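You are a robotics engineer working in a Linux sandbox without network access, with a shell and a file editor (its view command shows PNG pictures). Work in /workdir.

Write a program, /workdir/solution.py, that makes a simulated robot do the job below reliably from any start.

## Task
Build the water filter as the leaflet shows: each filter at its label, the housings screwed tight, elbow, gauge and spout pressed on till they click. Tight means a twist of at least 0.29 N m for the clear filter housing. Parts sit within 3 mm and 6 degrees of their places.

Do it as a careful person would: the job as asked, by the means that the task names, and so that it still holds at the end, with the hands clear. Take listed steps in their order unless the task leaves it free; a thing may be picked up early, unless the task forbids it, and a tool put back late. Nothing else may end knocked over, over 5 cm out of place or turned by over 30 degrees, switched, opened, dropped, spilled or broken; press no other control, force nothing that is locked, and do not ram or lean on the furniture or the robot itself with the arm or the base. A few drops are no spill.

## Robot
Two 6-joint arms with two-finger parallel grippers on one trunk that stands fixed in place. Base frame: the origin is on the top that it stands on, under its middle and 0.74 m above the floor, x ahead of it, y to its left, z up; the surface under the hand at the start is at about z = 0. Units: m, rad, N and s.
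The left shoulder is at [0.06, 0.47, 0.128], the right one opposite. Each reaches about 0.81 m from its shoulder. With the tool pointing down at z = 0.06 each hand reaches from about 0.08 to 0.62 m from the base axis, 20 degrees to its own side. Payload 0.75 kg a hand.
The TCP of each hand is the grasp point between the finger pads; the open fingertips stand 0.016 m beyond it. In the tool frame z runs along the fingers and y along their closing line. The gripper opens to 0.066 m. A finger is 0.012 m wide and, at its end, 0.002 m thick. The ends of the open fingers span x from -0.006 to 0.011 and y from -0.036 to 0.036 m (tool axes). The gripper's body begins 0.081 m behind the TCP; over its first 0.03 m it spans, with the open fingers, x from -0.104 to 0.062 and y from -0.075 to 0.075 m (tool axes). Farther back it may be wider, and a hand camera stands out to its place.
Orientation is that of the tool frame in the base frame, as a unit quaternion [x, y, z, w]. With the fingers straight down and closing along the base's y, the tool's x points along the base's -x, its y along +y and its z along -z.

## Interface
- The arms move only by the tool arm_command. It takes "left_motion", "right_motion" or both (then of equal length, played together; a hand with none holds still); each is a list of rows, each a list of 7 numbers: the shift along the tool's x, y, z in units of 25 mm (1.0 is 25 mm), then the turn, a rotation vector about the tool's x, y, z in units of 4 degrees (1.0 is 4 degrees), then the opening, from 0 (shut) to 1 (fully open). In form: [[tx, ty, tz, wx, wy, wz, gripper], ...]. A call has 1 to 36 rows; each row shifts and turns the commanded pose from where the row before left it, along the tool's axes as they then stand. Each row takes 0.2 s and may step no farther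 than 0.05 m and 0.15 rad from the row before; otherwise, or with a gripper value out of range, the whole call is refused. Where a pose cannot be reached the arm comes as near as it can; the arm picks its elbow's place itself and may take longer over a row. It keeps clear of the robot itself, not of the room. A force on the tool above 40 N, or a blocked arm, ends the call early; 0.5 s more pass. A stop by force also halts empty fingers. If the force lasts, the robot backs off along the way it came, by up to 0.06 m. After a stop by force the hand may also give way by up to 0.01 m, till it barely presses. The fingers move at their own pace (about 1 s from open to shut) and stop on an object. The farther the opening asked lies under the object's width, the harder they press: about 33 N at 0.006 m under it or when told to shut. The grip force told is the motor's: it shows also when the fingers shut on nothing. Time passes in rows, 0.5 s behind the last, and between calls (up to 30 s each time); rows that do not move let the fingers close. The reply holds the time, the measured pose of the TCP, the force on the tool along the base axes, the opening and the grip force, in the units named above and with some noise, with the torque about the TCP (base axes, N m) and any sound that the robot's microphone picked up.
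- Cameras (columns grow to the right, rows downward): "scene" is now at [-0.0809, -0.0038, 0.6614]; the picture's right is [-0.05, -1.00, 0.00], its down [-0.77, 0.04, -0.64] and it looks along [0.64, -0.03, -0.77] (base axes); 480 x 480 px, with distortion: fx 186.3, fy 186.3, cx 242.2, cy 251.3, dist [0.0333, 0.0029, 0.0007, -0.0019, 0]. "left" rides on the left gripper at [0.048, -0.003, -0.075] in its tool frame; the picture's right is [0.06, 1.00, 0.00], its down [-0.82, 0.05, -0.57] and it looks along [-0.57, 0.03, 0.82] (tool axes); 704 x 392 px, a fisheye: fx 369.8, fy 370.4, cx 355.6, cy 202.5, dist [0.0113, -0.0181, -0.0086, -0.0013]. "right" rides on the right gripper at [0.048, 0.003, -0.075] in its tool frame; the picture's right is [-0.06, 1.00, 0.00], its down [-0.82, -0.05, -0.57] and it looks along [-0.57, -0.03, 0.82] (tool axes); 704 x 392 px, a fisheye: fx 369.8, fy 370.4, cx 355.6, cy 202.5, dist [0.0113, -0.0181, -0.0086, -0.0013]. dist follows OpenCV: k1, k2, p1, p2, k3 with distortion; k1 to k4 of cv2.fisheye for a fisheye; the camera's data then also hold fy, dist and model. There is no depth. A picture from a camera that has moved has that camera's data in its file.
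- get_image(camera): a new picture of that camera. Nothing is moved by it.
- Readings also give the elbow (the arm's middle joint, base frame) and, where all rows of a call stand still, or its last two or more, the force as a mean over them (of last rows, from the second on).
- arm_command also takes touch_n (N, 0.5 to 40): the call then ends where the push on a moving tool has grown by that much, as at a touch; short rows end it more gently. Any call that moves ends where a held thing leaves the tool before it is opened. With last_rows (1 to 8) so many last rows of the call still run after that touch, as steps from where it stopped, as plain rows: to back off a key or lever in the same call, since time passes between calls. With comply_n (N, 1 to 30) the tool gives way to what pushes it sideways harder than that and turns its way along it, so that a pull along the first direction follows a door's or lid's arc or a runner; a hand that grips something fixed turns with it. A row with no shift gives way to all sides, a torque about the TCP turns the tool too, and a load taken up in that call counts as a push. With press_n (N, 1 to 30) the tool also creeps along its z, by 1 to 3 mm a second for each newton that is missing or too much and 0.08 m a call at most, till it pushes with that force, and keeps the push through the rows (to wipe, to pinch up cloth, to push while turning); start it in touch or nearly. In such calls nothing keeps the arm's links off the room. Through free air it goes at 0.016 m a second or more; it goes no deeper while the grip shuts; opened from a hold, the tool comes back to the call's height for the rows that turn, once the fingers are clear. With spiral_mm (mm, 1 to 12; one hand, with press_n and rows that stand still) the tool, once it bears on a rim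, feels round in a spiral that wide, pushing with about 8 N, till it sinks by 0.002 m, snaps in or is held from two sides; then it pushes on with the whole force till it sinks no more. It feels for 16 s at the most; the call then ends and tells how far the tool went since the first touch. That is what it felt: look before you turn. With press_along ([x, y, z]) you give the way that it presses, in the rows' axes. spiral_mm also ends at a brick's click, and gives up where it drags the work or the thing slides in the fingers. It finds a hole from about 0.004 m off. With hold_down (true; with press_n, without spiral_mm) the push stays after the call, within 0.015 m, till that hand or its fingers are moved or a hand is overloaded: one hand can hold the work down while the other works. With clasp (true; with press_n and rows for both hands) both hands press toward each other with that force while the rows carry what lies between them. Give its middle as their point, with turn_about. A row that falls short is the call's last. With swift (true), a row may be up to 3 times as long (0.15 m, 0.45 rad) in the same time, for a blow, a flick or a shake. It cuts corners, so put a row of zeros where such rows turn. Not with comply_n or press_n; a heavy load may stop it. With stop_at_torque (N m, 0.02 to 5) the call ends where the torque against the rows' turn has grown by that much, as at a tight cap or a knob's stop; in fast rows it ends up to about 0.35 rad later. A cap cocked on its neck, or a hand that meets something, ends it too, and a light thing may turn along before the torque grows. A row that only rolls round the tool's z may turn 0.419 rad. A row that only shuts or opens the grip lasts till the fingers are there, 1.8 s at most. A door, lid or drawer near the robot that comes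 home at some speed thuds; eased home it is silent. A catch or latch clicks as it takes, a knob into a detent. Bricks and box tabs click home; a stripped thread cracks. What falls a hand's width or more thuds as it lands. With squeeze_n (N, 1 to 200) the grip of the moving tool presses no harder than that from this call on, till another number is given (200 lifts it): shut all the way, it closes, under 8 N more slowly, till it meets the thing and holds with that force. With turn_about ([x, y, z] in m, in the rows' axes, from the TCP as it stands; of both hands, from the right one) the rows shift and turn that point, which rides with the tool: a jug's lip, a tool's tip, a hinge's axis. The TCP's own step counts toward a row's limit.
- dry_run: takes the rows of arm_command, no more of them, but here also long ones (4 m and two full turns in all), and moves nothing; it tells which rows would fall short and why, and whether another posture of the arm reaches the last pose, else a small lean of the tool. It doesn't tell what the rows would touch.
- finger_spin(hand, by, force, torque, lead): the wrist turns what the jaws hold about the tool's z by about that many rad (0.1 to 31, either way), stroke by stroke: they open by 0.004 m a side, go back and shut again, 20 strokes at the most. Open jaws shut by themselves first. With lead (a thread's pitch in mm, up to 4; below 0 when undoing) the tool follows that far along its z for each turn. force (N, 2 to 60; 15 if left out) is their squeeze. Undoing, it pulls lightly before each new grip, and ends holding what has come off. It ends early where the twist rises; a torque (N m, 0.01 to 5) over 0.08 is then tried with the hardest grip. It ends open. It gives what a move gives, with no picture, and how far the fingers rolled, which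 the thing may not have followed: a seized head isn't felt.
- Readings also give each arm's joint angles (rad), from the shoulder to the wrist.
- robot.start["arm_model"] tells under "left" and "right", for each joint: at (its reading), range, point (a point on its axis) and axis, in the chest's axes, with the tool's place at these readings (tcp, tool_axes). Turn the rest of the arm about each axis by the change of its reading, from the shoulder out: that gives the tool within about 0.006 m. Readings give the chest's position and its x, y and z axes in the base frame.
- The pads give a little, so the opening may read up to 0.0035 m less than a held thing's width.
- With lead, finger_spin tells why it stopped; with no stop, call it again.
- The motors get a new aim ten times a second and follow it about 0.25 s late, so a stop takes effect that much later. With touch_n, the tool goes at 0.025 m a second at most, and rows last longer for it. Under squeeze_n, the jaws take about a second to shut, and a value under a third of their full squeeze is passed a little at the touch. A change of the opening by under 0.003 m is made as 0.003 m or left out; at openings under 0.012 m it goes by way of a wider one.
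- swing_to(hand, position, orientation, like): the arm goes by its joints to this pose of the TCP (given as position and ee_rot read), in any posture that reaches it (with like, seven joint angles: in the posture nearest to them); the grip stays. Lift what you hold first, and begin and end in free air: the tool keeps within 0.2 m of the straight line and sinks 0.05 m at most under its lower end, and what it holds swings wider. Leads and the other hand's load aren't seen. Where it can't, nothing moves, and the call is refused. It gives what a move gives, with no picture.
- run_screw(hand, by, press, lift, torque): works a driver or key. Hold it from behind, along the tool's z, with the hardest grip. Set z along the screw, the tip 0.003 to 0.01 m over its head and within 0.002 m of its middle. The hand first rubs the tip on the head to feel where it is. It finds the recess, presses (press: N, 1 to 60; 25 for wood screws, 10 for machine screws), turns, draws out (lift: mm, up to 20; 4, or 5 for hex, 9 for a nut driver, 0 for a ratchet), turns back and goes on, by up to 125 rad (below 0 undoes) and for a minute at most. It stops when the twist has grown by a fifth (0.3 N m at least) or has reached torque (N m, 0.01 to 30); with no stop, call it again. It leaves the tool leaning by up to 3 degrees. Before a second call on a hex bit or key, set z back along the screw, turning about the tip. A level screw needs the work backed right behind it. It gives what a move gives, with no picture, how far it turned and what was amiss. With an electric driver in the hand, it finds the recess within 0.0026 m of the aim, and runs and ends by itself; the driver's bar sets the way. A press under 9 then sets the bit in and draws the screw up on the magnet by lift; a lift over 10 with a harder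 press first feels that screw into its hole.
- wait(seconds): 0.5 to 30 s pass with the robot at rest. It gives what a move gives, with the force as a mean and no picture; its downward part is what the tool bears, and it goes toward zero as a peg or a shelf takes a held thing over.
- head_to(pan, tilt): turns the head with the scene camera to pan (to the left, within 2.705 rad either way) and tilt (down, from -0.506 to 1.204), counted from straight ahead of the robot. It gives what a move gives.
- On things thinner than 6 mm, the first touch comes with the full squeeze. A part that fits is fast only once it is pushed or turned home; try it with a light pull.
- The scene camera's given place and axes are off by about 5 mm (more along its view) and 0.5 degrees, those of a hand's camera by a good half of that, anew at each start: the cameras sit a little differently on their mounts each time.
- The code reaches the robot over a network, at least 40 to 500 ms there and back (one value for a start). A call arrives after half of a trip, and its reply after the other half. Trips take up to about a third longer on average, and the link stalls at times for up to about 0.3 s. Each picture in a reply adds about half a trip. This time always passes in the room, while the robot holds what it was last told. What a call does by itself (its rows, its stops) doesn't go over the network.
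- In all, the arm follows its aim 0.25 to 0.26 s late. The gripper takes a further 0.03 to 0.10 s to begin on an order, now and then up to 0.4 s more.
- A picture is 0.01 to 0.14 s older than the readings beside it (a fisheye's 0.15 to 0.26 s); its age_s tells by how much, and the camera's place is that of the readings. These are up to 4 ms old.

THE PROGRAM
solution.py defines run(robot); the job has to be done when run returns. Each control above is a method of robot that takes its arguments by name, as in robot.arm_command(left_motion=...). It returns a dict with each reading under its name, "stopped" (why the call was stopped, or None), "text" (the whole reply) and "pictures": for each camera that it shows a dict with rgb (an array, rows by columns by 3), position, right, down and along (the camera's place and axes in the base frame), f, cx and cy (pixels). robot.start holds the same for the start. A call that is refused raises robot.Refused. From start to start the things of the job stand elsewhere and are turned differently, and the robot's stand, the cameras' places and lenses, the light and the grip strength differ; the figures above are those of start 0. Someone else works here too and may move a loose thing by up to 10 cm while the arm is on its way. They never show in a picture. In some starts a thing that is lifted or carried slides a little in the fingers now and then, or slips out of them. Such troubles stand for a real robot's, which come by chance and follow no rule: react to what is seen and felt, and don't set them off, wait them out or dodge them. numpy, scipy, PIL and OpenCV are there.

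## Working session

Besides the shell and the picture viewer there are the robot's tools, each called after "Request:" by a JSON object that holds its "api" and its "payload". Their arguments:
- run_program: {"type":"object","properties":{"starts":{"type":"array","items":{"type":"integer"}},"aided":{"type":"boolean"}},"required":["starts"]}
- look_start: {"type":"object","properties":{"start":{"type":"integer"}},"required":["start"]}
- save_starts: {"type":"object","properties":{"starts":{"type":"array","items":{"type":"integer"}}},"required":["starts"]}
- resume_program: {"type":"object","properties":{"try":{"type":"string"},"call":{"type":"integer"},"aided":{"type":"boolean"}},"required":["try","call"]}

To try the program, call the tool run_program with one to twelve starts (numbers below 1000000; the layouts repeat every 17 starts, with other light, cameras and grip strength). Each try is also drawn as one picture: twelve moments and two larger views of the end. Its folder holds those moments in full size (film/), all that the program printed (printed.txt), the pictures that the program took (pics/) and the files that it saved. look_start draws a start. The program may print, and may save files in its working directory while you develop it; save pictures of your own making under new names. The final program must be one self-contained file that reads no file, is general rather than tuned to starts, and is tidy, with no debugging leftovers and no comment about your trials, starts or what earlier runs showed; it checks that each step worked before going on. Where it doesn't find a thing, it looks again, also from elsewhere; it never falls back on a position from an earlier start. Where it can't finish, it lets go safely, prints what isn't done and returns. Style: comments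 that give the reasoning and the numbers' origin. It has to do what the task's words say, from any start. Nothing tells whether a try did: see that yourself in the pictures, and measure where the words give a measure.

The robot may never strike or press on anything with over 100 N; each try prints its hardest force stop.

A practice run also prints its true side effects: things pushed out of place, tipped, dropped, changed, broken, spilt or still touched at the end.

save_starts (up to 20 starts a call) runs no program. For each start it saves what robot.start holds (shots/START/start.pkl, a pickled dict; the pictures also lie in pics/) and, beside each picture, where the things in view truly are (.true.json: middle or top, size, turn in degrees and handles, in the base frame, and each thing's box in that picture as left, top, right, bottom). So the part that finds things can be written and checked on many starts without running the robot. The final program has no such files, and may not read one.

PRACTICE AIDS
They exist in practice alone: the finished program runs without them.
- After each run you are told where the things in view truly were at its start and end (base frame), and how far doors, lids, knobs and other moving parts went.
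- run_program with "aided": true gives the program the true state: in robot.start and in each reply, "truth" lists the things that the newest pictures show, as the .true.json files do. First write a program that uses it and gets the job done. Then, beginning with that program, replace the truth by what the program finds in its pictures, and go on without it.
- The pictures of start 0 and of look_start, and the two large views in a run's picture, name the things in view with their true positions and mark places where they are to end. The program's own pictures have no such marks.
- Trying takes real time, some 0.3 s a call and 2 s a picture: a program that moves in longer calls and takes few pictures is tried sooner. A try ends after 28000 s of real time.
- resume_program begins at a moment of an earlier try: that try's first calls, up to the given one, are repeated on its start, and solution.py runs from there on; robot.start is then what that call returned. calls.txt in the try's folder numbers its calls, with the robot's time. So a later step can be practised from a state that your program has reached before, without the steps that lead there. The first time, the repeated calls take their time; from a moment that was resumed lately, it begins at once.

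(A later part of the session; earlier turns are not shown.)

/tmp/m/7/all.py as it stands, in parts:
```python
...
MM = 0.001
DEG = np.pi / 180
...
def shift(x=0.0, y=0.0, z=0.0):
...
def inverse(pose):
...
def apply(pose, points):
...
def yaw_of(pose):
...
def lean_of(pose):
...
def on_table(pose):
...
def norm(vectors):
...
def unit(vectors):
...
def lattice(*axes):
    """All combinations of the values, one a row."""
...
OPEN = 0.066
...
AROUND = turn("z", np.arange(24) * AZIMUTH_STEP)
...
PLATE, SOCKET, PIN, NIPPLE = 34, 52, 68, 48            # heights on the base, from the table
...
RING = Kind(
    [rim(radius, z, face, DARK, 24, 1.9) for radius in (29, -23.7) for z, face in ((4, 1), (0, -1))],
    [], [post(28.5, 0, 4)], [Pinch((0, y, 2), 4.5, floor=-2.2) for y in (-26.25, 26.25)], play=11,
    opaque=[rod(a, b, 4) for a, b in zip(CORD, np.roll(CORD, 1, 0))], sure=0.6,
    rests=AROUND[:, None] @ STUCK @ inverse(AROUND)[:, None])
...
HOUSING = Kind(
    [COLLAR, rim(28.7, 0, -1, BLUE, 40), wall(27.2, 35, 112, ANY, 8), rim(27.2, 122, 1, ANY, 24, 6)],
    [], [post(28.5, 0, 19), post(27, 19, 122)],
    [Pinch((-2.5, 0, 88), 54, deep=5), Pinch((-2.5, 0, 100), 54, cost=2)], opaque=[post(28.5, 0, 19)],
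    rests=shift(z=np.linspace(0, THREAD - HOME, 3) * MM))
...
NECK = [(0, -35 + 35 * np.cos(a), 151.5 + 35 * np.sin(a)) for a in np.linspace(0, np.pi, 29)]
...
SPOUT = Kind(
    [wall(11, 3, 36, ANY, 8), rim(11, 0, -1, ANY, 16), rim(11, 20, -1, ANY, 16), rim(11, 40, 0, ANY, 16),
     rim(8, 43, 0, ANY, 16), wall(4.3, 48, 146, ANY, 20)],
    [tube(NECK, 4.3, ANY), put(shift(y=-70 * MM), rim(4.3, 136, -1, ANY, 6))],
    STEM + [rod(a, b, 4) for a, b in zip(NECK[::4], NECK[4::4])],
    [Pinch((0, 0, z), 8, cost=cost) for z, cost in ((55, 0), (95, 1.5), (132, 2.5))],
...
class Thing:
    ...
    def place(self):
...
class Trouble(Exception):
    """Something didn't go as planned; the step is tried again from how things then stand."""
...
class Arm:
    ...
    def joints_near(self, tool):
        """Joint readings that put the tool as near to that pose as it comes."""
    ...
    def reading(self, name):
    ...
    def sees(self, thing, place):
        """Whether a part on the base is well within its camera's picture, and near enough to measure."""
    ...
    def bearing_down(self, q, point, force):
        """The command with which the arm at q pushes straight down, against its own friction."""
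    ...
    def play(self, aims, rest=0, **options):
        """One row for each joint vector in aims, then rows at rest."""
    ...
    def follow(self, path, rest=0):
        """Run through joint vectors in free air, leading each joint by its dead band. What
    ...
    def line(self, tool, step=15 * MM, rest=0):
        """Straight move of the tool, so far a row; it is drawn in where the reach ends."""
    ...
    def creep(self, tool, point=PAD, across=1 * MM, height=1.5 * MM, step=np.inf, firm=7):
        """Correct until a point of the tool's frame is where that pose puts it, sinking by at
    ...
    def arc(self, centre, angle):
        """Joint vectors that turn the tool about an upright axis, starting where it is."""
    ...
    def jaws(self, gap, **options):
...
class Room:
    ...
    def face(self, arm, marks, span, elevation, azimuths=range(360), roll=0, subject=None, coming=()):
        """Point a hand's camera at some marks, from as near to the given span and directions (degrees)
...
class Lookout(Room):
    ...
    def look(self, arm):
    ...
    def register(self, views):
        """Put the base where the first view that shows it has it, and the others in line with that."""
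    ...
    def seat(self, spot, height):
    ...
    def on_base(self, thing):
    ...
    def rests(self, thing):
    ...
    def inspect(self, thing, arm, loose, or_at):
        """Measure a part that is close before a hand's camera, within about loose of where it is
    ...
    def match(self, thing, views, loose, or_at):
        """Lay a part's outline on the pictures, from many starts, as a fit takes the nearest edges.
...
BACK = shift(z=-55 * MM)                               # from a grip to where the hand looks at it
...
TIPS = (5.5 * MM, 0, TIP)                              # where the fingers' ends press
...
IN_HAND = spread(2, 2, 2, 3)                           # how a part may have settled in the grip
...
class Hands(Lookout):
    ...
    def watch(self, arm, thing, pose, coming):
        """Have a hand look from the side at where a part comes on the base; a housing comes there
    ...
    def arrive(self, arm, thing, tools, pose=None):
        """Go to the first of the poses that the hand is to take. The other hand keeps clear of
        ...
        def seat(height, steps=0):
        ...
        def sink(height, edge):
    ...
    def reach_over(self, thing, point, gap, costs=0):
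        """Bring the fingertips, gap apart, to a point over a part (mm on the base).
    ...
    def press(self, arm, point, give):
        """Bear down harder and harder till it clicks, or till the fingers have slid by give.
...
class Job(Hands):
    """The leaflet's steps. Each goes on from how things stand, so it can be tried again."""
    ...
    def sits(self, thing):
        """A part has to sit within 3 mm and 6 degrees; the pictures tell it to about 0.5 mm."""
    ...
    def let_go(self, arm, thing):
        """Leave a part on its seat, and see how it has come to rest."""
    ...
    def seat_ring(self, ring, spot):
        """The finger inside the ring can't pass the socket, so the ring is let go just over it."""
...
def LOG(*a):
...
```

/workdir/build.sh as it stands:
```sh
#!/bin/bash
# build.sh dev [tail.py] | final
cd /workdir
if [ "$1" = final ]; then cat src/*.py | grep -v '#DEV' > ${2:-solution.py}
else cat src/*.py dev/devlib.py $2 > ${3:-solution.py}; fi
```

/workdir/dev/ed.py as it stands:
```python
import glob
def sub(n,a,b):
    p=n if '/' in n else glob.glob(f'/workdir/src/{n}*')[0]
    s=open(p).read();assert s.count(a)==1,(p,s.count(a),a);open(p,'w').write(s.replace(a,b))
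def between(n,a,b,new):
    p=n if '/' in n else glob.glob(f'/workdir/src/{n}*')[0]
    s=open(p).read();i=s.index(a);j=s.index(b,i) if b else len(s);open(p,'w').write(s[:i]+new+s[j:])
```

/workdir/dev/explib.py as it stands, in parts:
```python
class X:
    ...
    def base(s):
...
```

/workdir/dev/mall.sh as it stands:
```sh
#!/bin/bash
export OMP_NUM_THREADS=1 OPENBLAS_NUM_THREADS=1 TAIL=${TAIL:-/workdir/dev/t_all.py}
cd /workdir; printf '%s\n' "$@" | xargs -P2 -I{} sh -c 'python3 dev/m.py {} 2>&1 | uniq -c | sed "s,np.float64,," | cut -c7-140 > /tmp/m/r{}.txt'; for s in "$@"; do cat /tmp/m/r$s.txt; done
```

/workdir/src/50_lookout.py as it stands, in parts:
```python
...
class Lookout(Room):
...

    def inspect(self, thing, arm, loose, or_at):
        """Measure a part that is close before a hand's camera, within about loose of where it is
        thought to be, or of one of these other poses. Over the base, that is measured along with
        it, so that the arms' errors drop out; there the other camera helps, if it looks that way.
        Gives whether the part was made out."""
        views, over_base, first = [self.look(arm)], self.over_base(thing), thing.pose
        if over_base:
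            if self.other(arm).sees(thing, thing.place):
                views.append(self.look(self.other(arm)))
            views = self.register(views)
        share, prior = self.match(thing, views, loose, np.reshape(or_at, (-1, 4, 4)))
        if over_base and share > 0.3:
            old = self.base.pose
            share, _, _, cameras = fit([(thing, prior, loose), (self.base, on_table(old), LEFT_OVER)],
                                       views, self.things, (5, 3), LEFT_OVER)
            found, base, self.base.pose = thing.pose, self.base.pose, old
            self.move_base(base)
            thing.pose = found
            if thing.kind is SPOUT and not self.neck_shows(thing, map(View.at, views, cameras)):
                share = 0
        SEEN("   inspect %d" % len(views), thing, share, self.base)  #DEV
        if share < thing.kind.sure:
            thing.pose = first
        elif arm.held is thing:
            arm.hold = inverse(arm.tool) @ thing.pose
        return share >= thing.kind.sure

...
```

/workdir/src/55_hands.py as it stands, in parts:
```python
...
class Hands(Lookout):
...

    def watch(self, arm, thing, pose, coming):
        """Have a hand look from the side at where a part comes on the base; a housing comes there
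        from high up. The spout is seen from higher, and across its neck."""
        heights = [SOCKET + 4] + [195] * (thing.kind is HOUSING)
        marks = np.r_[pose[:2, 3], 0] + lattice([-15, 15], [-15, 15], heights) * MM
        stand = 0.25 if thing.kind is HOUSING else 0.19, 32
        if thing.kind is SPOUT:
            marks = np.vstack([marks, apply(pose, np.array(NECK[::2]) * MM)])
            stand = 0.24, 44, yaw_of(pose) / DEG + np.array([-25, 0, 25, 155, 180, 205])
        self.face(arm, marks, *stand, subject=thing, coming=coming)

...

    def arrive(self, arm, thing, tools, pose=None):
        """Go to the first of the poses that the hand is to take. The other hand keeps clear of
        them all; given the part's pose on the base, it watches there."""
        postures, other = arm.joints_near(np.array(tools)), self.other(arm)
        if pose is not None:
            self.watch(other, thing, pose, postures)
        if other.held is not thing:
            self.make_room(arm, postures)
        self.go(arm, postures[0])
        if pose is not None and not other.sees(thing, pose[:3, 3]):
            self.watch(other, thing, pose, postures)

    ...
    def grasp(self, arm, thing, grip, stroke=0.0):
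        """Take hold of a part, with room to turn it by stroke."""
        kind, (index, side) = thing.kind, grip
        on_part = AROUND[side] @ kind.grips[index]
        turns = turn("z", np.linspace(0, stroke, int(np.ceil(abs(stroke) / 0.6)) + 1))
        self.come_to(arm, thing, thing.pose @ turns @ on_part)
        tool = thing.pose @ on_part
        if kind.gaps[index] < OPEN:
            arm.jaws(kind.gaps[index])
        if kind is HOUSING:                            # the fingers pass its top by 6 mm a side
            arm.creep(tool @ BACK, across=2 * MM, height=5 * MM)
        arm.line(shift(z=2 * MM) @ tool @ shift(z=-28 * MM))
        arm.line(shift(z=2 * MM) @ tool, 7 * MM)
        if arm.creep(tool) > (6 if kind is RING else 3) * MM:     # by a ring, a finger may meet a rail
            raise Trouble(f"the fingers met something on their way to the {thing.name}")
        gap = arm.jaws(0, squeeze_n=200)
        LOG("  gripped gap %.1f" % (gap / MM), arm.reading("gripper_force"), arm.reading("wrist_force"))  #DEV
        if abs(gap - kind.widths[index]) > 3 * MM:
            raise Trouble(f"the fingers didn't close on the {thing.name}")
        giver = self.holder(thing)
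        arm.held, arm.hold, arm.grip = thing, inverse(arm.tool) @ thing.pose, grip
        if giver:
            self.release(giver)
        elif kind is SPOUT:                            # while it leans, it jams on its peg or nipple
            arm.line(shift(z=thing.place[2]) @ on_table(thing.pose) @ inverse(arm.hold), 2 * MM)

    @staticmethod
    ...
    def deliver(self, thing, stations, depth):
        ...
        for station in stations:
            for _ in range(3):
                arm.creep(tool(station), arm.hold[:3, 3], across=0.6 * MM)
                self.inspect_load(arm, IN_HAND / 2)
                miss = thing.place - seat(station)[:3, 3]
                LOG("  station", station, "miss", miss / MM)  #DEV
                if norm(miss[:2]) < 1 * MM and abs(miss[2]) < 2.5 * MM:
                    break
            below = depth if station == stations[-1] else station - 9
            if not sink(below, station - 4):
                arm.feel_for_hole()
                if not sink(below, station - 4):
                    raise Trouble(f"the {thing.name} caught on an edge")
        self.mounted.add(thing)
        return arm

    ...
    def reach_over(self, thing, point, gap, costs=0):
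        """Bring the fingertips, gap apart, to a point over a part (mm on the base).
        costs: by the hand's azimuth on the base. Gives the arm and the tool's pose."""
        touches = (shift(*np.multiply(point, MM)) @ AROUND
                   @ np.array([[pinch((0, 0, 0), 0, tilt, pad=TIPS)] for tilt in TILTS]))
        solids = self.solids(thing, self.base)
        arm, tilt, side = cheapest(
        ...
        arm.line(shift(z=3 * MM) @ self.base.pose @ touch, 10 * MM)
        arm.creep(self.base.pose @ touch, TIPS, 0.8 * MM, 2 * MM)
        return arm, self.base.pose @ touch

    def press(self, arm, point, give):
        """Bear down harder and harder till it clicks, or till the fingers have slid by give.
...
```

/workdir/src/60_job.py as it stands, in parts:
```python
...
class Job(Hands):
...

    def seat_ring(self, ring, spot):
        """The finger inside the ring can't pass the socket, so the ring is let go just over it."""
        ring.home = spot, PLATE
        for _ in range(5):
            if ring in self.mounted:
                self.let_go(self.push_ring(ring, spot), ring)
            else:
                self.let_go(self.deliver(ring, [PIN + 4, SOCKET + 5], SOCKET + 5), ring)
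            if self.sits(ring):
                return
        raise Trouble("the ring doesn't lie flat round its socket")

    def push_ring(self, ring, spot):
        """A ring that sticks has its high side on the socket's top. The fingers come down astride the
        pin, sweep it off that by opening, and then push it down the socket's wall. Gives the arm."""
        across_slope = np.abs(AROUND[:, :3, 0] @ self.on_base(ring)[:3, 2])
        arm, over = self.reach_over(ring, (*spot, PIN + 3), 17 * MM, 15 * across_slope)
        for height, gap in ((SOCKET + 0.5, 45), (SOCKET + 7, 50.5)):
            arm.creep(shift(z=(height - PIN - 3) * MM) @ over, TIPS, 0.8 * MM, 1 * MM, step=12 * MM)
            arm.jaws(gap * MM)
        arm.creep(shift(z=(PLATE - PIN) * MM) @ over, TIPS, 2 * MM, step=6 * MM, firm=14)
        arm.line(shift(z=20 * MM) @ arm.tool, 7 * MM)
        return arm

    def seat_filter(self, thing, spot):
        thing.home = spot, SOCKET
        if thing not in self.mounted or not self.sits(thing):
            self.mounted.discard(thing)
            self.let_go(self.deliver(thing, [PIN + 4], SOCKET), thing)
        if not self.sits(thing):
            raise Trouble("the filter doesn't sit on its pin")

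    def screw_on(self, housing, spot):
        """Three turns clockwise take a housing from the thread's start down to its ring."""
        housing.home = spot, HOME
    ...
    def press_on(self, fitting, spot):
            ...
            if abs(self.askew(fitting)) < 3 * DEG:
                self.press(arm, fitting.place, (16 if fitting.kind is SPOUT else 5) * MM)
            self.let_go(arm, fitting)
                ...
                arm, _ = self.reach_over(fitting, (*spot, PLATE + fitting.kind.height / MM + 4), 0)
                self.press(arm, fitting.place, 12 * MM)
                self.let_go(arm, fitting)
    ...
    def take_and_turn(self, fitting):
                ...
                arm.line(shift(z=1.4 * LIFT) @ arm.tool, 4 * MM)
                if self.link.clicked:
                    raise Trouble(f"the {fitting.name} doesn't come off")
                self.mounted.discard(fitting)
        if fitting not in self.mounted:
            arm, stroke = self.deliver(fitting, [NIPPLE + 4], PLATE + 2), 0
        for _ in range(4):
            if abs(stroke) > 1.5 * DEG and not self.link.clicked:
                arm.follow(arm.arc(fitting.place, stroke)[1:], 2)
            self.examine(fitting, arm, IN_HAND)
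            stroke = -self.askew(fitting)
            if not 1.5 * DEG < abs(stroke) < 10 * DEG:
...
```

View /tmp/a.png

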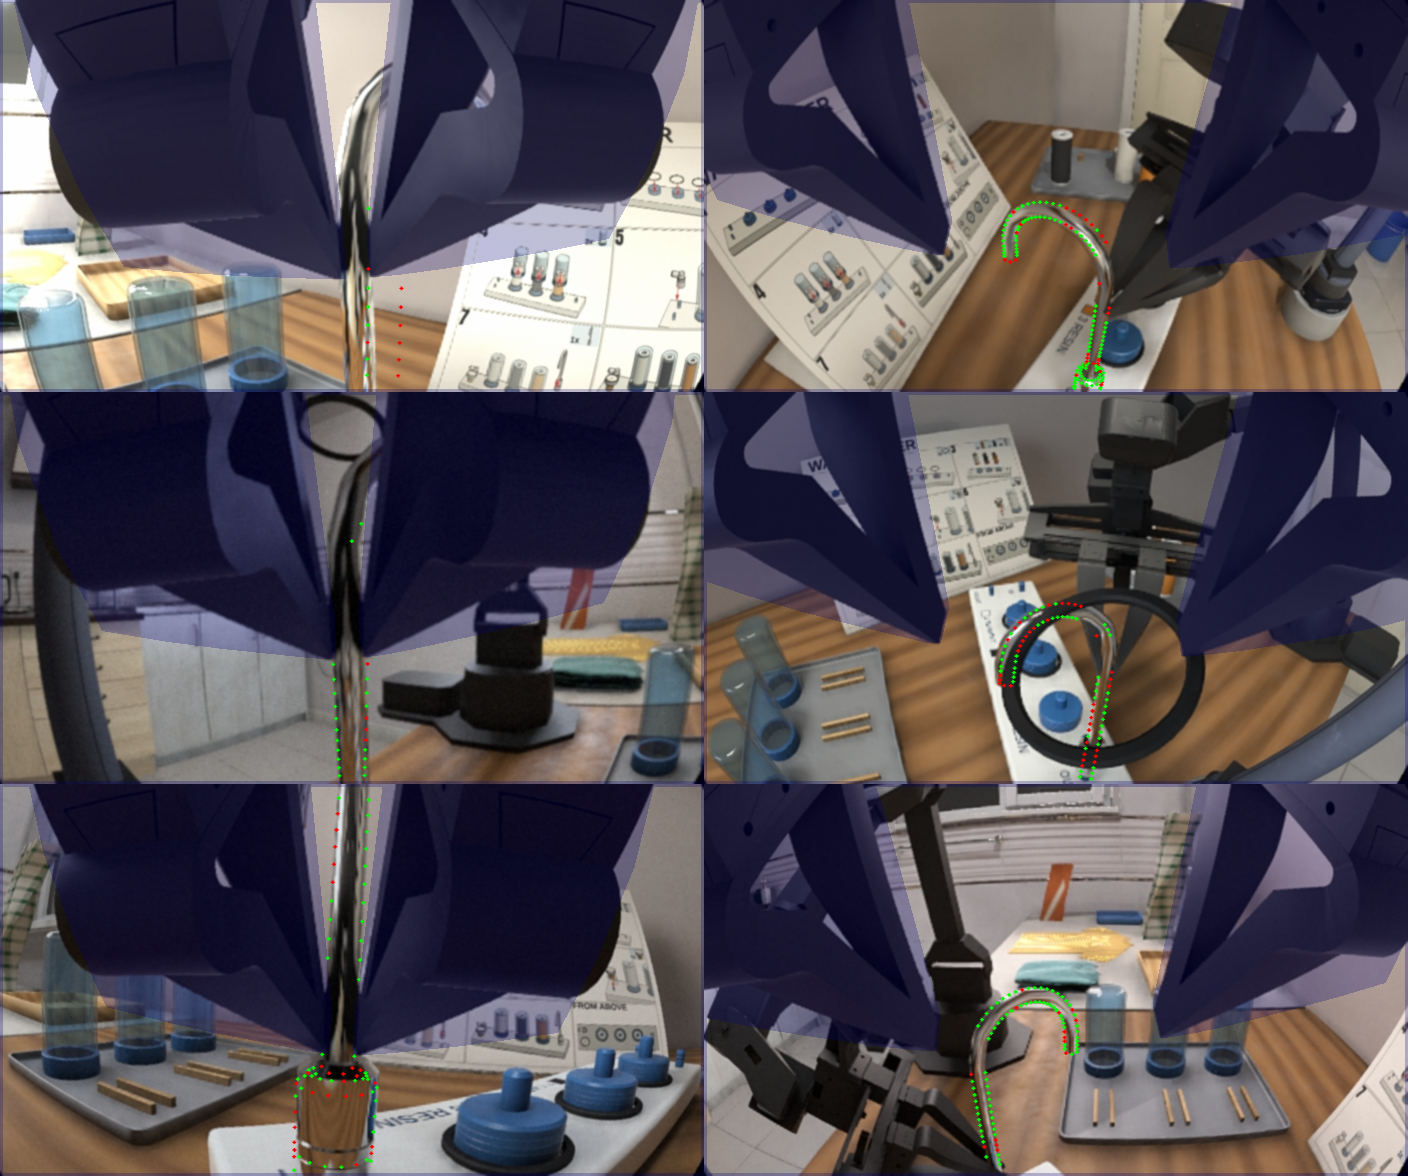

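```bash
cd /workdir && cat > /tmp/e2.py <<'E'
exec(open('/workdir/dev/ed.py').read())
between('50','    def inspect(self','''        share, prior = self.match(''','''    def inspect(self, thing, views, loose, or_at):
        """Measure a part within about loose of where it is thought to be, or of one of these other
        poses. Over the base, that is measured along with it, so that the arms' errors drop out.
        Gives whether the part was made out."""
        over_base = self.over_base(thing)
        if over_base:
            views = self.register(views)
''')
between('50','''        if share < thing.kind.sure:
            thing.pose = first''','''        return share >= thing.kind.sure''','')
between('55','    def watch(self','    def arrive(self','''    def watch(self, arm, thing, pose, coming, elsewhere=False):
        """Have a hand look from the side at where a part comes on the base; a housing comes there
        from high up, and the spout's neck must not lie in line with its stem. Gives whether it could."""
        heights = [SOCKET + 4] + {HOUSING: [195], SPOUT: [PLATE + 6]}.get(thing.kind, [])
        marks = np.r_[pose[:2, 3], 0] + lattice([-15, 15], [-15, 15], heights) * MM
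        azimuths = np.arange(0, 360, 5)
        if thing.kind is SPOUT:
            marks = np.vstack([marks, apply(pose, np.array(NECK[::8]) * MM)])
            azimuths = azimuths[np.abs(np.cos(azimuths * DEG - yaw_of(pose))) > 0.6]
        if elsewhere:
            azimuths = azimuths[np.abs(np.sin(azimuths * DEG - yaw_of(arm.tool))) > 0.8]
        return self.face(arm, marks, {HOUSING: 0.25, SPOUT: 0.27}.get(thing.kind, 0.19), 32, azimuths,
                         subject=thing, coming=coming)

    def examine(self, thing, arm, loose, or_at=()):
        """Inspect a part that is close before a hand. Over the base the other hand's camera helps.
        It adds a view from elsewhere if the part isn't made out, or seems to have moved far;
        for the spout, of which the hand beside it sees little, it always does."""
        other, first, views = self.other(arm), thing.pose, [self.look(arm)]
        helped = self.over_base(thing) and not other.held
        if helped and other.sees(thing, thing.place):
            views.append(self.look(other))
        if thing in self.mounted and not arm.held:
            or_at = self.rests(thing)
        for again in range(3 if helped else 1):
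            if (helped and (again or thing.kind is SPOUT)
                    and self.watch(other, thing, first, [arm.q, arm.joints_near(arm.tool @ BACK)], True)):
                views = [views[0], *views[1:][-1:], self.look(other)]
            found = self.inspect(thing, views, loose, or_at)
            if found and (again or not (helped and arm.held) or norm(thing.place - first[:3, 3]) < 9 * MM):
                if arm.held:
                    arm.hold = inverse(arm.tool) @ thing.pose
                return
            thing.pose = first
        self.astray.add(thing)
        raise Trouble(f"the {thing.name} isn't where it should be")

''')
sub('55','''        elif kind is SPOUT:                            # while it leans, it jams on its peg or nipple
            arm.line(shift(z=thing.place[2]) @ on_table(thing.pose) @ inverse(arm.hold), 2 * MM)
''','''        self.straighten(arm)

    @staticmethod
    def straighten(arm):
        """While the spout leans, it jams on its peg or nipple."""
        thing = arm.held
        if thing.kind is SPOUT and lean_of(thing.pose) > 2 * DEG:
            arm.line(shift(z=thing.place[2]) @ on_table(thing.pose) @ inverse(arm.hold), 2 * MM)
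''')
sub('55','''            below = depth if station == stations[-1] else station - 9
            if not sink(below, station - 4):''','''            below = depth if station == stations[-1] else station - 9
            if below < station and not sink(below, station - 4):''')
between('55','    def press(self',None,'''    def press(self, arm, point):
        """Bear down harder and harder till it clicks, or till the fingers, once they bear, have slid
        by 6 mm. Push fits take 24 N at most, and a reading of 40 N would stop the arm."""
        start = arm.tool
        for force in range(6, 32, 3):
            sunk = (start - arm.tool)[2, 3]
            if force < 18:
                bearing = sunk
            if self.link.clicked or sunk > min(bearing, 8 * MM) + 6 * MM or norm(arm.reading("wrist_force")) > 34:
                break
            arm.play([arm.bearing_down(arm.joints_near(shift(z=-sunk) @ start), point, force)], 2)
            LOG("    press", force, (arm.tool - start)[:3, 3] / MM, arm.reading("wrist_force"))  #DEV
        arm.play([arm.q])
''')
sub('55','''        arm.creep(self.base.pose @ touch, TIPS, 0.8 * MM, 2 * MM)
        return arm, self.base.pose @ touch
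''','''        arm.creep(self.base.pose @ touch, TIPS, 0.8 * MM, 2 * MM)
        return arm, self.base.pose @ touch
''')
sub('60','self.press(arm, fitting.place, (16 if fitting.kind is SPOUT else 5) * MM)','self.press(arm, fitting.place)')
sub('60','self.press(arm, fitting.place, 12 * MM)','self.press(arm, fitting.place)')
sub('60','''            if abs(stroke) > 1.5 * DEG and not self.link.clicked:
                arm.follow(arm.arc(fitting.place, stroke)[1:], 2)
            self.examine(fitting, arm, IN_HAND)
''','''            if self.link.clicked:
                break
            if abs(stroke) > 1.5 * DEG:
                arm.follow(arm.arc(fitting.place, stroke)[1:], 2)
            self.examine(fitting, arm, IN_HAND)
            self.straighten(arm)
''')
between('60','    def seat_ring','    def seat_filter','''    def seat_ring(self, ring, spot):
        """The finger inside the ring can't pass the socket, so the ring is let go just over it."""
        ring.home = spot, PLATE
        for _ in range(7):
            if ring in self.mounted:
                self.let_go(self.push_ring(ring, spot), ring)
            else:
                self.let_go(self.deliver(ring, [PIN + 4, SOCKET + 7], SOCKET + 7), ring)
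            if self.sits(ring):
                return
        raise Trouble("the ring doesn't lie flat round its socket")

    def push_ring(self, ring, spot):
        """Help a ring on that sticks, tilted. No finger goes inside it, as it would hang on. Gives the arm."""
        pose = self.on_base(ring)
        middle, downhill = pose[:2, 3] / MM, unit(pose[:2, 2])
        along, across = 5 * np.abs(downhill @ AROUND[:, :2, :2]).T       # costs that turn the jaws so
        if norm(middle - spot) > 3:                    # off its socket's middle: nudge it there
            arm, over = self.reach_over(ring, (*middle, SOCKET + 12), OPEN, along)
            arm.creep(shift(z=(PLATE - SOCKET - 11) * MM) @ over, TIPS, 2 * MM, step=10 * MM)
            arm.jaws(55 * MM)
            arm.creep(shift(*(self.seat(spot, 0) - ring.pose)[:2, 3]) @ arm.tool, TIPS)
            arm.jaws(OPEN)
            return arm
        if lean_of(pose) > 17.5 * DEG:                 # its high side is over the socket's top: press that
            arm, over = self.reach_over(ring, (*middle - 23 * downhill, SOCKET + 12), 14 * MM, across)
        else:                                          # push it down the socket's wall
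            arm, over = self.reach_over(ring, (*spot, SOCKET + 12), 50.5 * MM, along)
            arm.creep(shift(z=-6 * MM) @ over, TIPS, 0.8 * MM, 2 * MM)
        arm.creep(shift(z=(PLATE - SOCKET - 9) * MM) @ over, TIPS, 2 * MM, step=6 * MM, firm=14)
        arm.line(shift(z=20 * MM) @ arm.tool, 7 * MM)
        return arm

''')
E
python3 /tmp/e2.py; cat > /tmp/off.py <<'E'
_deliver=Job.deliver;_N=[0]
def deliver(self,thing,stations,depth):
    arm=_deliver(self,thing,stations,depth)
    if thing.kind is RING and _N[0]<3:
        off=[2,3.5,6][_N[0]];_N[0]+=1;a=self.base.place[0]*1e4+_N[0]*2
        LOG('OFFSET',off);arm.creep(shift(off*MM*np.cos(a),off*MM*np.sin(a))@arm.tool,across=0.7*MM)
    return arm
Job.deliver=deliver
E
(cat dev/t_part.py /tmp/off.py; echo "PARTS=('ring','spout')") > /tmp/tp.py; (cat dev/t_part.py; echo "PARTS=('ring','spout')") > /tmp/tp2.py; TAIL=/tmp/tp2.py dev/mall.sh 7 8; grep -h "face\|TROUBLE\|Error" /tmp/m/8/out.txt | tail -12; ./build.sh dev /tmp/tp.py
```

```text
1 7 BAD ['sediment', 'carbon', 'resin', 'housing', 'housing', 'housing', 'elbow', 'gauge'] sim 361s cpu 17s calls 240 pics 72 real 24s
1 8 BAD ['sediment', 'carbon', 'resin', 'housing', 'housing', 'housing', 'elbow', 'gauge'] sim 339s cpu 18s calls 223 pics 72 real 24s
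[40 89s]   face left [260.  68.   1.] cost 0.6
[50 106s]   face right [80.  32.   1.6] cost 3.3
[70 129s]   face right [80.  32.   1.6] cost 3.1
[94 161s]   face right [80.  32.   1.6] cost 3.2
[114 182s]   face right [80.  32.   1.6] cost 3.1
[137 212s]   face right [20. 20.  1.] cost 1.7
[154 232s]   face right [100.   32.    1.6] cost 3.7
[190 295s]   face right [100.   20.    1.2] cost 3.0
[194 302s]   face right [80. 32.  1.] cost 1.7
[200 308s]   face right [80. 32.  1.] cost 2.3
[208 315s]   face right [60. 32.  1.] cost 1.5
[218 327s]   face right [80. 32.  1.] cost 3.2
```

```bash
cd /workdir && cat > /tmp/e3.py <<'E'
exec(open('/workdir/dev/ed.py').read())
sub('55','yaw_of(pose))) > 0.6]','yaw_of(pose))) > 0.5]')
sub('55','yaw_of(arm.tool))) > 0.8]','yaw_of(arm.tool))) > 0.75]')
E
python3 /tmp/e3.py; grep -n "def examine\|def push_ring\|def straighten" src/*.py; ./build.sh dev /tmp/tp.py; python3 -m py_compile solution.py
```

```text
src/55_hands.py:127:    def examine(self, thing, arm, loose, or_at=()):
src/55_hands.py:194:    def straighten(arm):
src/60_job.py:43:    def push_ring(self, ring, spot):
```

Request:
{"api": "run_program", "payload": {"starts": [24,25,26,27,29,21,33,17], "aided": true}}

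```text
start 24: the program ran to its end; ended at 625 s after 387 calls; force stops 0; side effects: none; picture: runs/022_start24/film.png
truly, at the start (base frame, m): filter base middle [0.295, -0.066, 0.034], turned 11.0 degrees; sealing ring middle [0.269, 0.302, 0.014], turned -91.0 degrees; white sediment filter middle [0.369, -0.291, 0.054], turned -87.0 degrees; sealing ring middle [0.359, 0.3, 0.014], turned -91.0 degrees; black carbon filter middle [0.459, -0.286, 0.054], turned -87.0 degrees; sealing ring middle [0.449, 0.299, 0.014], turned -91.0 degrees; orange resin filter middle [0.303, -0.306, 0.054], turned -16.0 degrees; clear filter housing middle [0.27, 0.398, 0.065], turned -91.0 degrees; clear filter housing middle [0.36, 0.396, 0.065], turned -91.0 degrees; clear filter housing middle [0.45, 0.395, 0.065], turned -91.0 degrees; inlet elbow middle [0.279, -0.388, 0.022], turned -87.0 degrees; pressure gauge middle [0.344, -0.386, 0.022], turned -87.0 degrees; swan neck spout middle [0.472, -0.383, 0.098], turned 93.0 degrees; grey tray middle [0.372, -0.339, 0.01], turned -87.0 degrees; grey tray middle [0.36, 0.348, 0.007], turned -91.0 degrees; water filter leaflet middle [0.63, 0.01, 0.133], turned -90.0 degrees
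truly, at the end (base frame, m): filter base middle [0.295, -0.066, 0.034], turned 11.0 degrees; sealing ring middle [0.292, -0.054, 0.036], turned 132.0 degrees; white sediment filter middle [0.369, -0.291, 0.054], turned -87.0 degrees; sealing ring middle [0.381, -0.037, 0.036], turned 149.0 degrees; black carbon filter middle [0.459, -0.286, 0.054], turned -87.0 degrees; sealing ring middle [0.205, -0.071, 0.036], turned 132.0 degrees; orange resin filter middle [0.303, -0.306, 0.054], turned -17.0 degrees; clear filter housing middle [0.271, 0.397, 0.065], turned -91.0 degrees; clear filter housing middle [0.361, 0.395, 0.065], turned -91.0 degrees; clear filter housing middle [0.451, 0.394, 0.065], turned -91.0 degrees; inlet elbow middle [0.279, -0.388, 0.022], turned -87.0 degrees; pressure gauge middle [0.344, -0.386, 0.022], turned -87.0 degrees; swan neck spout middle [0.466, -0.054, 0.129], turned 12.0 degrees; grey tray middle [0.36, 0.347, 0.007], turned -91.0 degrees; grey tray middle [0.371, -0.339, 0.01], turned -87.0 degrees; folded teal t-shirt middle [0.183, 0.771, 0.03], turned -89.0 degrees
spout: the spout caught on an edge

start 25: the program ran to its end; ended at 438 s after 358 calls; force stops 0; side effects: none; picture: runs/022_start25/film.png
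truly, at the start (base frame, m): filter base middle [0.281, 0.106, 0.034], turned 34.0 degrees; sealing ring middle [0.283, 0.354, 0.014], turned -89.0 degrees; white sediment filter middle [0.368, -0.265, 0.054], turned 88.0 degrees; sealing ring middle [0.373, 0.356, 0.014], turned -89.0 degrees; black carbon filter middle [0.46, -0.241, 0.054], turned -92.0 degrees; sealing ring middle [0.463, 0.357, 0.014], turned -89.0 degrees; orange resin filter middle [0.318, -0.228, 0.054], turned -2.0 degrees; clear filter housing middle [0.281, 0.45, 0.065], turned -89.0 degrees; clear filter housing middle [0.371, 0.452, 0.065], turned -89.0 degrees; clear filter housing middle [0.461, 0.453, 0.065], turned -89.0 degrees; inlet elbow middle [0.272, -0.325, 0.022], turned -92.0 degrees; pressure gauge middle [0.336, -0.329, 0.022], turned -92.0 degrees; swan neck spout middle [0.464, -0.339, 0.098], turned 88.0 degrees; grey tray middle [0.372, 0.404, 0.007], turned -89.0 degrees; grey tray middle [0.368, -0.285, 0.01], turned -92.0 degrees; water filter leaflet middle [0.624, 0.049, 0.133], turned -91.0 degrees
truly, at the end (base frame, m): filter base middle [0.282, 0.106, 0.034], turned 34.0 degrees; sealing ring middle [0.201, 0.065, 0.036], turned 124.0 degrees; white sediment filter middle [0.368, -0.265, 0.054], turned 88.0 degrees; sealing ring middle [0.276, 0.116, 0.036], turned -144.0 degrees; black carbon filter middle [0.46, -0.241, 0.054], turned -92.0 degrees; sealing ring middle [0.35, 0.166, 0.036], turned -72.0 degrees; orange resin filter middle [0.318, -0.228, 0.054], turned -2.0 degrees; clear filter housing middle [0.281, 0.45, 0.065], turned -89.0 degrees; clear filter housing middle [0.371, 0.452, 0.065], turned -89.0 degrees; clear filter housing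 middle [0.461, 0.453, 0.065], turned -89.0 degrees; inlet elbow middle [0.271, -0.325, 0.022], turned -92.0 degrees; pressure gauge middle [0.336, -0.329, 0.022], turned -92.0 degrees; swan neck spout middle [0.434, 0.184, 0.129], turned 34.0 degrees; grey tray middle [0.372, 0.404, 0.007], turned -89.0 degrees; grey tray middle [0.368, -0.285, 0.01], turned -92.0 degrees

start 26: the program ran to its end; ended at 447 s after 320 calls; force stops 0; side effects: none; picture: runs/022_start26/film.png
truly, at the start (base frame, m): filter base middle [0.264, 0.016, 0.034], turned 73.0 degrees; sealing ring middle [0.238, 0.307, 0.014], turned -90.0 degrees; white sediment filter middle [0.3, -0.32, 0.054], turned -152.0 degrees; sealing ring middle [0.328, 0.307, 0.014], turned -90.0 degrees; black carbon filter middle [0.42, -0.275, 0.054], turned -86.0 degrees; sealing ring middle [0.418, 0.307, 0.014], turned -90.0 degrees; orange resin filter middle [0.251, -0.275, 0.054], turned -120.0 degrees; clear filter housing middle [0.238, 0.403, 0.065], turned -90.0 degrees; clear filter housing middle [0.328, 0.403, 0.065], turned -90.0 degrees; clear filter housing middle [0.418, 0.403, 0.065], turned -90.0 degrees; inlet elbow middle [0.242, -0.38, 0.022], turned -86.0 degrees; pressure gauge middle [0.307, -0.376, 0.022], turned -86.0 degrees; swan neck spout middle [0.434, -0.372, 0.098], turned 94.0 degrees; grey tray middle [0.333, -0.329, 0.01], turned -86.0 degrees; grey tray middle [0.328, 0.355, 0.007], turned -90.0 degrees; water filter leaflet middle [0.582, 0.047, 0.133], turned -91.0 degrees
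truly, at the end (base frame, m): filter base middle [0.264, 0.016, 0.034], turned 73.0 degrees; sealing ring middle [0.252, 0.02, 0.036], turned -106.0 degrees; white sediment filter middle [0.3, -0.32, 0.054], turned -152.0 degrees; sealing ring middle [0.226, -0.067, 0.036], turned 117.0 degrees; black carbon filter middle [0.42, -0.275, 0.054], turned -86.0 degrees; sealing ring middle [0.278, 0.105, 0.036], turned -125.0 degrees; orange resin filter middle [0.251, -0.275, 0.054], turned -120.0 degrees; clear filter housing middle [0.235, 0.4, 0.065], turned -90.0 degrees; clear filter housing middle [0.325, 0.4, 0.065], turned -90.0 degrees; clear filter housing middle [0.415, 0.4, 0.065], turned -90.0 degrees; inlet elbow middle [0.242, -0.38, 0.022], turned -86.0 degrees; pressure gauge middle [0.307, -0.376, 0.022], turned -86.0 degrees; swan neck spout middle [0.436, -0.367, 0.097], turned 102.0 degrees; grey tray middle [0.325, 0.352, 0.007], turned -90.0 degrees; grey tray middle [0.333, -0.329, 0.01], turned -86.0 degrees; folded teal t-shirt middle [0.134, 0.771, 0.03], turned -89.0 degrees
spout: the spout caught on an edge
spout: the spout isn't where it should be
spout: the spout isn't where it should be

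start 27: the program ran to its end; ended at 633 s after 394 calls; force stops 0; side effects: none; picture: runs/022_start27/film.png
truly, at the start (base frame, m): filter base middle [0.324, 0.012, 0.034], turned 133.0 degrees; sealing ring middle [0.282, 0.306, 0.014], turned -91.0 degrees; white sediment filter middle [0.33, -0.303, 0.054], turned 3.0 degrees; sealing ring middle [0.372, 0.305, 0.014], turned -91.0 degrees; black carbon filter middle [0.453, -0.273, 0.054], turned -92.0 degrees; sealing ring middle [0.462, 0.303, 0.014], turned -91.0 degrees; orange resin filter middle [0.276, -0.236, 0.054], turned -168.0 degrees; clear filter housing middle [0.283, 0.402, 0.065], turned -91.0 degrees; clear filter housing middle [0.373, 0.4, 0.065], turned -91.0 degrees; clear filter housing middle [0.463, 0.399, 0.065], turned -91.0 degrees; inlet elbow middle [0.264, -0.357, 0.022], turned -92.0 degrees; pressure gauge middle [0.329, -0.361, 0.022], turned -92.0 degrees; swan neck spout middle [0.456, -0.371, 0.098], turned 88.0 degrees; grey tray middle [0.361, -0.317, 0.01], turned -92.0 degrees; water filter leaflet middle [0.623, 0.015, 0.133], turned -90.0 degrees; grey tray middle [0.373, 0.353, 0.007], turned -91.0 degrees
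truly, at the end (base frame, m): filter base middle [0.324, 0.012, 0.034], turned 133.0 degrees; sealing ring middle [0.316, 0.004, 0.036], turned 137.0 degrees; white sediment filter middle [0.33, -0.303, 0.054], turned 3.0 degrees; sealing ring middle [0.377, -0.062, 0.036], turned 67.0 degrees; black carbon filter middle [0.452, -0.273, 0.054], turned -92.0 degrees; sealing ring middle [0.254, 0.07, 0.036], turned -79.0 degrees; orange resin filter middle [0.276, -0.236, 0.054], turned -168.0 degrees; clear filter housing middle [0.285, 0.407, 0.065], turned -91.0 degrees; clear filter housing middle [0.375, 0.406, 0.065], turned -91.0 degrees; clear filter housing middle [0.465, 0.405, 0.065], turned -91.0 degrees; inlet elbow middle [0.264, -0.357, 0.022], turned -92.0 degrees; pressure gauge middle [0.329, -0.361, 0.022], turned -92.0 degrees; swan neck spout middle [0.494, -0.31, 0.011], turned 130.0 degrees; grey tray middle [0.374, 0.358, 0.007], turned -91.0 degrees; grey tray middle [0.361, -0.317, 0.01], turned -92.0 degrees; folded teal t-shirt middle [0.184, 0.771, 0.03], turned -89.0 degrees
spout: the spout caught on an edge
spout: the fingers didn't close on the spout
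spout: the spout isn't where it should be

start 29: the program ran to its end; ended at 427 s after 316 calls; force stops 0; side effects: none; picture: runs/022_start29/film.png
truly, at the start (base frame, m): filter base middle [0.288, 0.008, 0.034], turned 157.0 degrees; sealing ring middle [0.245, 0.257, 0.014], turned -101.0 degrees; white sediment filter middle [0.396, -0.34, 0.054], turned 142.0 degrees; sealing ring middle [0.333, 0.24, 0.014], turned -101.0 degrees; black carbon filter middle [0.472, -0.326, 0.054], turned -91.0 degrees; sealing ring middle [0.422, 0.224, 0.014], turned -101.0 degrees; orange resin filter middle [0.319, -0.319, 0.054], turned -27.0 degrees; clear filter housing middle [0.263, 0.352, 0.065], turned -101.0 degrees; clear filter housing middle [0.351, 0.335, 0.065], turned -101.0 degrees; clear filter housing middle [0.44, 0.318, 0.065], turned -101.0 degrees; inlet elbow middle [0.285, -0.415, 0.022], turned -91.0 degrees; pressure gauge middle [0.35, -0.417, 0.022], turned -91.0 degrees; swan neck spout middle [0.477, -0.424, 0.098], turned 89.0 degrees; grey tray middle [0.381, -0.372, 0.01], turned -91.0 degrees; grey tray middle [0.342, 0.288, 0.007], turned -101.0 degrees; water filter leaflet middle [0.626, -0.011, 0.133], turned -89.0 degrees
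truly, at the end (base frame, m): filter base middle [0.285, 0.017, 0.034], turned 157.0 degrees; sealing ring middle [0.28, 0.005, 0.036], turned -138.0 degrees; white sediment filter middle [0.396, -0.34, 0.054], turned 142.0 degrees; sealing ring middle [0.362, -0.029, 0.036], turned 11.0 degrees; black carbon filter middle [0.472, -0.326, 0.054], turned -91.0 degrees; sealing ring middle [0.198, 0.041, 0.036], turned -57.0 degrees; orange resin filter middle [0.319, -0.319, 0.054], turned -27.0 degrees; clear filter housing middle [0.263, 0.352, 0.065], turned -101.0 degrees; clear filter housing middle [0.351, 0.335, 0.065], turned -101.0 degrees; clear filter housing middle [0.44, 0.318, 0.065], turned -101.0 degrees; inlet elbow middle [0.285, -0.415, 0.022], turned -91.0 degrees; pressure gauge middle [0.35, -0.417, 0.022], turned -91.0 degrees; swan neck spout middle [0.137, 0.103, 0.129], turned 157.0 degrees; grey tray middle [0.381, -0.372, 0.01], turned -91.0 degrees; grey tray middle [0.342, 0.288, 0.007], turned -101.0 degrees; folded teal t-shirt middle [0.184, 0.721, 0.03], turned -89.0 degrees

start 21: the program ran to its end; ended at 569 s after 358 calls; force stops 0; side effects: none; picture: runs/022_start21/film.png
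truly, at the start (base frame, m): filter base middle [0.285, 0.022, 0.034], turned -141.0 degrees; sealing ring middle [0.285, 0.311, 0.014], turned -91.0 degrees; white sediment filter middle [0.399, -0.303, 0.054], turned -94.0 degrees; sealing ring middle [0.375, 0.31, 0.014], turned -91.0 degrees; black carbon filter middle [0.468, -0.267, 0.054], turned -90.0 degrees; sealing ring middle [0.465, 0.308, 0.014], turned -91.0 degrees; orange resin filter middle [0.278, -0.297, 0.054], turned 93.0 degrees; clear filter housing middle [0.286, 0.407, 0.065], turned -91.0 degrees; clear filter housing middle [0.376, 0.406, 0.065], turned -91.0 degrees; clear filter housing middle [0.466, 0.404, 0.065], turned -91.0 degrees; inlet elbow middle [0.283, -0.359, 0.022], turned -90.0 degrees; pressure gauge middle [0.348, -0.36, 0.022], turned -90.0 degrees; swan neck spout middle [0.476, -0.365, 0.098], turned 90.0 degrees; grey tray middle [0.376, 0.358, 0.007], turned -91.0 degrees; grey tray middle [0.378, -0.315, 0.01], turned -90.0 degrees; water filter leaflet middle [0.623, 0.015, 0.133], turned -90.0 degrees
truly, at the end (base frame, m): filter base middle [0.285, 0.022, 0.034], turned -141.0 degrees; sealing ring middle [0.293, 0.014, 0.036], turned -53.0 degrees; white sediment filter middle [0.399, -0.303, 0.054], turned -94.0 degrees; sealing ring middle [0.363, 0.07, 0.036], turned 155.0 degrees; black carbon filter middle [0.468, -0.267, 0.054], turned -90.0 degrees; sealing ring middle [0.224, -0.044, 0.036], turned -80.0 degrees; orange resin filter middle [0.278, -0.297, 0.054], turned 93.0 degrees; clear filter housing middle [0.29, 0.404, 0.065], turned -90.0 degrees; clear filter housing middle [0.38, 0.404, 0.065], turned -90.0 degrees; clear filter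 housing middle [0.47, 0.403, 0.065], turned -90.0 degrees; inlet elbow middle [0.283, -0.359, 0.022], turned -90.0 degrees; pressure gauge middle [0.348, -0.36, 0.022], turned -90.0 degrees; swan neck spout middle [0.14, -0.07, 0.129], turned -140.0 degrees; grey tray middle [0.38, 0.356, 0.007], turned -90.0 degrees; grey tray middle [0.378, -0.315, 0.01], turned -90.0 degrees; folded teal t-shirt middle [0.183, 0.771, 0.03], turned -89.0 degrees

start 33: the program ran to its end; ended at 481 s after 340 calls; force stops 0; side effects: none; picture: runs/022_start33/film.png
truly, at the start (base frame, m): filter base middle [0.287, 0.018, 0.034], turned -28.0 degrees; sealing ring middle [0.254, 0.301, 0.014], turned -95.0 degrees; white sediment filter middle [0.339, -0.311, 0.054], turned -7.0 degrees; sealing ring middle [0.343, 0.292, 0.014], turned -95.0 degrees; black carbon filter middle [0.463, -0.277, 0.054], turned -85.0 degrees; sealing ring middle [0.433, 0.284, 0.014], turned -95.0 degrees; orange resin filter middle [0.292, -0.192, 0.05], turned -137.0 degrees; clear filter housing middle [0.263, 0.396, 0.065], turned -95.0 degrees; clear filter housing middle [0.352, 0.388, 0.065], turned -95.0 degrees; clear filter housing middle [0.442, 0.379, 0.065], turned -95.0 degrees; inlet elbow middle [0.286, -0.385, 0.022], turned -85.0 degrees; pressure gauge middle [0.351, -0.38, 0.022], turned -85.0 degrees; swan neck spout middle [0.479, -0.374, 0.098], turned 95.0 degrees; grey tray middle [0.348, 0.34, 0.007], turned -95.0 degrees; water filter leaflet middle [0.618, 0.021, 0.133], turned -89.0 degrees; grey tray middle [0.377, -0.333, 0.01], turned -85.0 degrees
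truly, at the end (base frame, m): filter base middle [0.285, 0.013, 0.034], turned -30.0 degrees; sealing ring middle [0.369, -0.021, 0.036], turned -136.0 degrees; white sediment filter middle [0.338, -0.311, 0.054], turned -7.0 degrees; sealing ring middle [0.213, 0.068, 0.036], turned 132.0 degrees; black carbon filter middle [0.462, -0.278, 0.054], turned -85.0 degrees; sealing ring middle [0.291, 0.024, 0.036], turned -132.0 degrees; orange resin filter middle [0.292, -0.192, 0.05], turned -137.0 degrees; clear filter housing middle [0.263, 0.396, 0.065], turned -95.0 degrees; clear filter housing middle [0.352, 0.388, 0.065], turned -95.0 degrees; clear filter housing middle [0.442, 0.379, 0.065], turned -95.0 degrees; inlet elbow middle [0.285, -0.385, 0.022], turned -85.0 degrees; pressure gauge middle [0.35, -0.381, 0.022], turned -85.0 degrees; swan neck spout middle [0.423, -0.089, 0.129], turned -30.0 degrees; grey tray middle [0.348, 0.34, 0.007], turned -95.0 degrees; grey tray middle [0.376, -0.333, 0.01], turned -85.0 degrees; folded teal t-shirt middle [0.184, 0.771, 0.03], turned -89.0 degrees

start 17: the program ran to its end; ended at 490 s after 373 calls; force stops 0; side effects: none; picture: runs/022_start17/film.png
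truly, at the start (base frame, m): filter base middle [0.282, -0.078, 0.034], turned -145.0 degrees; sealing ring middle [0.284, 0.254, 0.014], turned -90.0 degrees; white sediment filter middle [0.384, -0.339, 0.054], turned -82.0 degrees; sealing ring middle [0.374, 0.254, 0.014], turned -90.0 degrees; black carbon filter middle [0.473, -0.326, 0.054], turned -82.0 degrees; sealing ring middle [0.464, 0.253, 0.014], turned -90.0 degrees; orange resin filter middle [0.309, -0.343, 0.054], turned -122.0 degrees; clear filter housing middle [0.285, 0.35, 0.065], turned -90.0 degrees; clear filter housing middle [0.375, 0.35, 0.065], turned -90.0 degrees; clear filter housing middle [0.465, 0.349, 0.065], turned -90.0 degrees; inlet elbow middle [0.303, -0.444, 0.022], turned -82.0 degrees; pressure gauge middle [0.368, -0.435, 0.022], turned -82.0 degrees; swan neck spout middle [0.494, -0.422, 0.098], turned 98.0 degrees; grey tray middle [0.375, 0.302, 0.007], turned -90.0 degrees; water filter leaflet middle [0.623, -0.035, 0.133], turned -90.0 degrees; grey tray middle [0.391, -0.387, 0.01], turned -82.0 degrees
truly, at the end (base frame, m): filter base middle [0.282, -0.078, 0.034], turned -145.0 degrees; sealing ring middle [0.289, -0.087, 0.036], turned 149.0 degrees; white sediment filter middle [0.382, -0.339, 0.054], turned -82.0 degrees; sealing ring middle [0.362, -0.037, 0.036], turned 34.0 degrees; black carbon filter middle [0.471, -0.327, 0.054], turned -82.0 degrees; sealing ring middle [0.215, -0.138, 0.036], turned 150.0 degrees; orange resin filter middle [0.307, -0.342, 0.054], turned -123.0 degrees; clear filter housing middle [0.285, 0.356, 0.065], turned -90.0 degrees; clear filter housing middle [0.375, 0.355, 0.065], turned -90.0 degrees;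 clear filter housing middle [0.465, 0.355, 0.065], turned -90.0 degrees; inlet elbow middle [0.3, -0.443, 0.022], turned -82.0 degrees; pressure gauge middle [0.365, -0.435, 0.022], turned -82.0 degrees; swan neck spout middle [0.131, -0.158, 0.129], turned -145.0 degrees; grey tray middle [0.388, -0.387, 0.01], turned -82.0 degrees; grey tray middle [0.375, 0.307, 0.007], turned -90.0 degrees; folded teal t-shirt middle [0.184, 0.721, 0.03], turned -89.0 degrees
```

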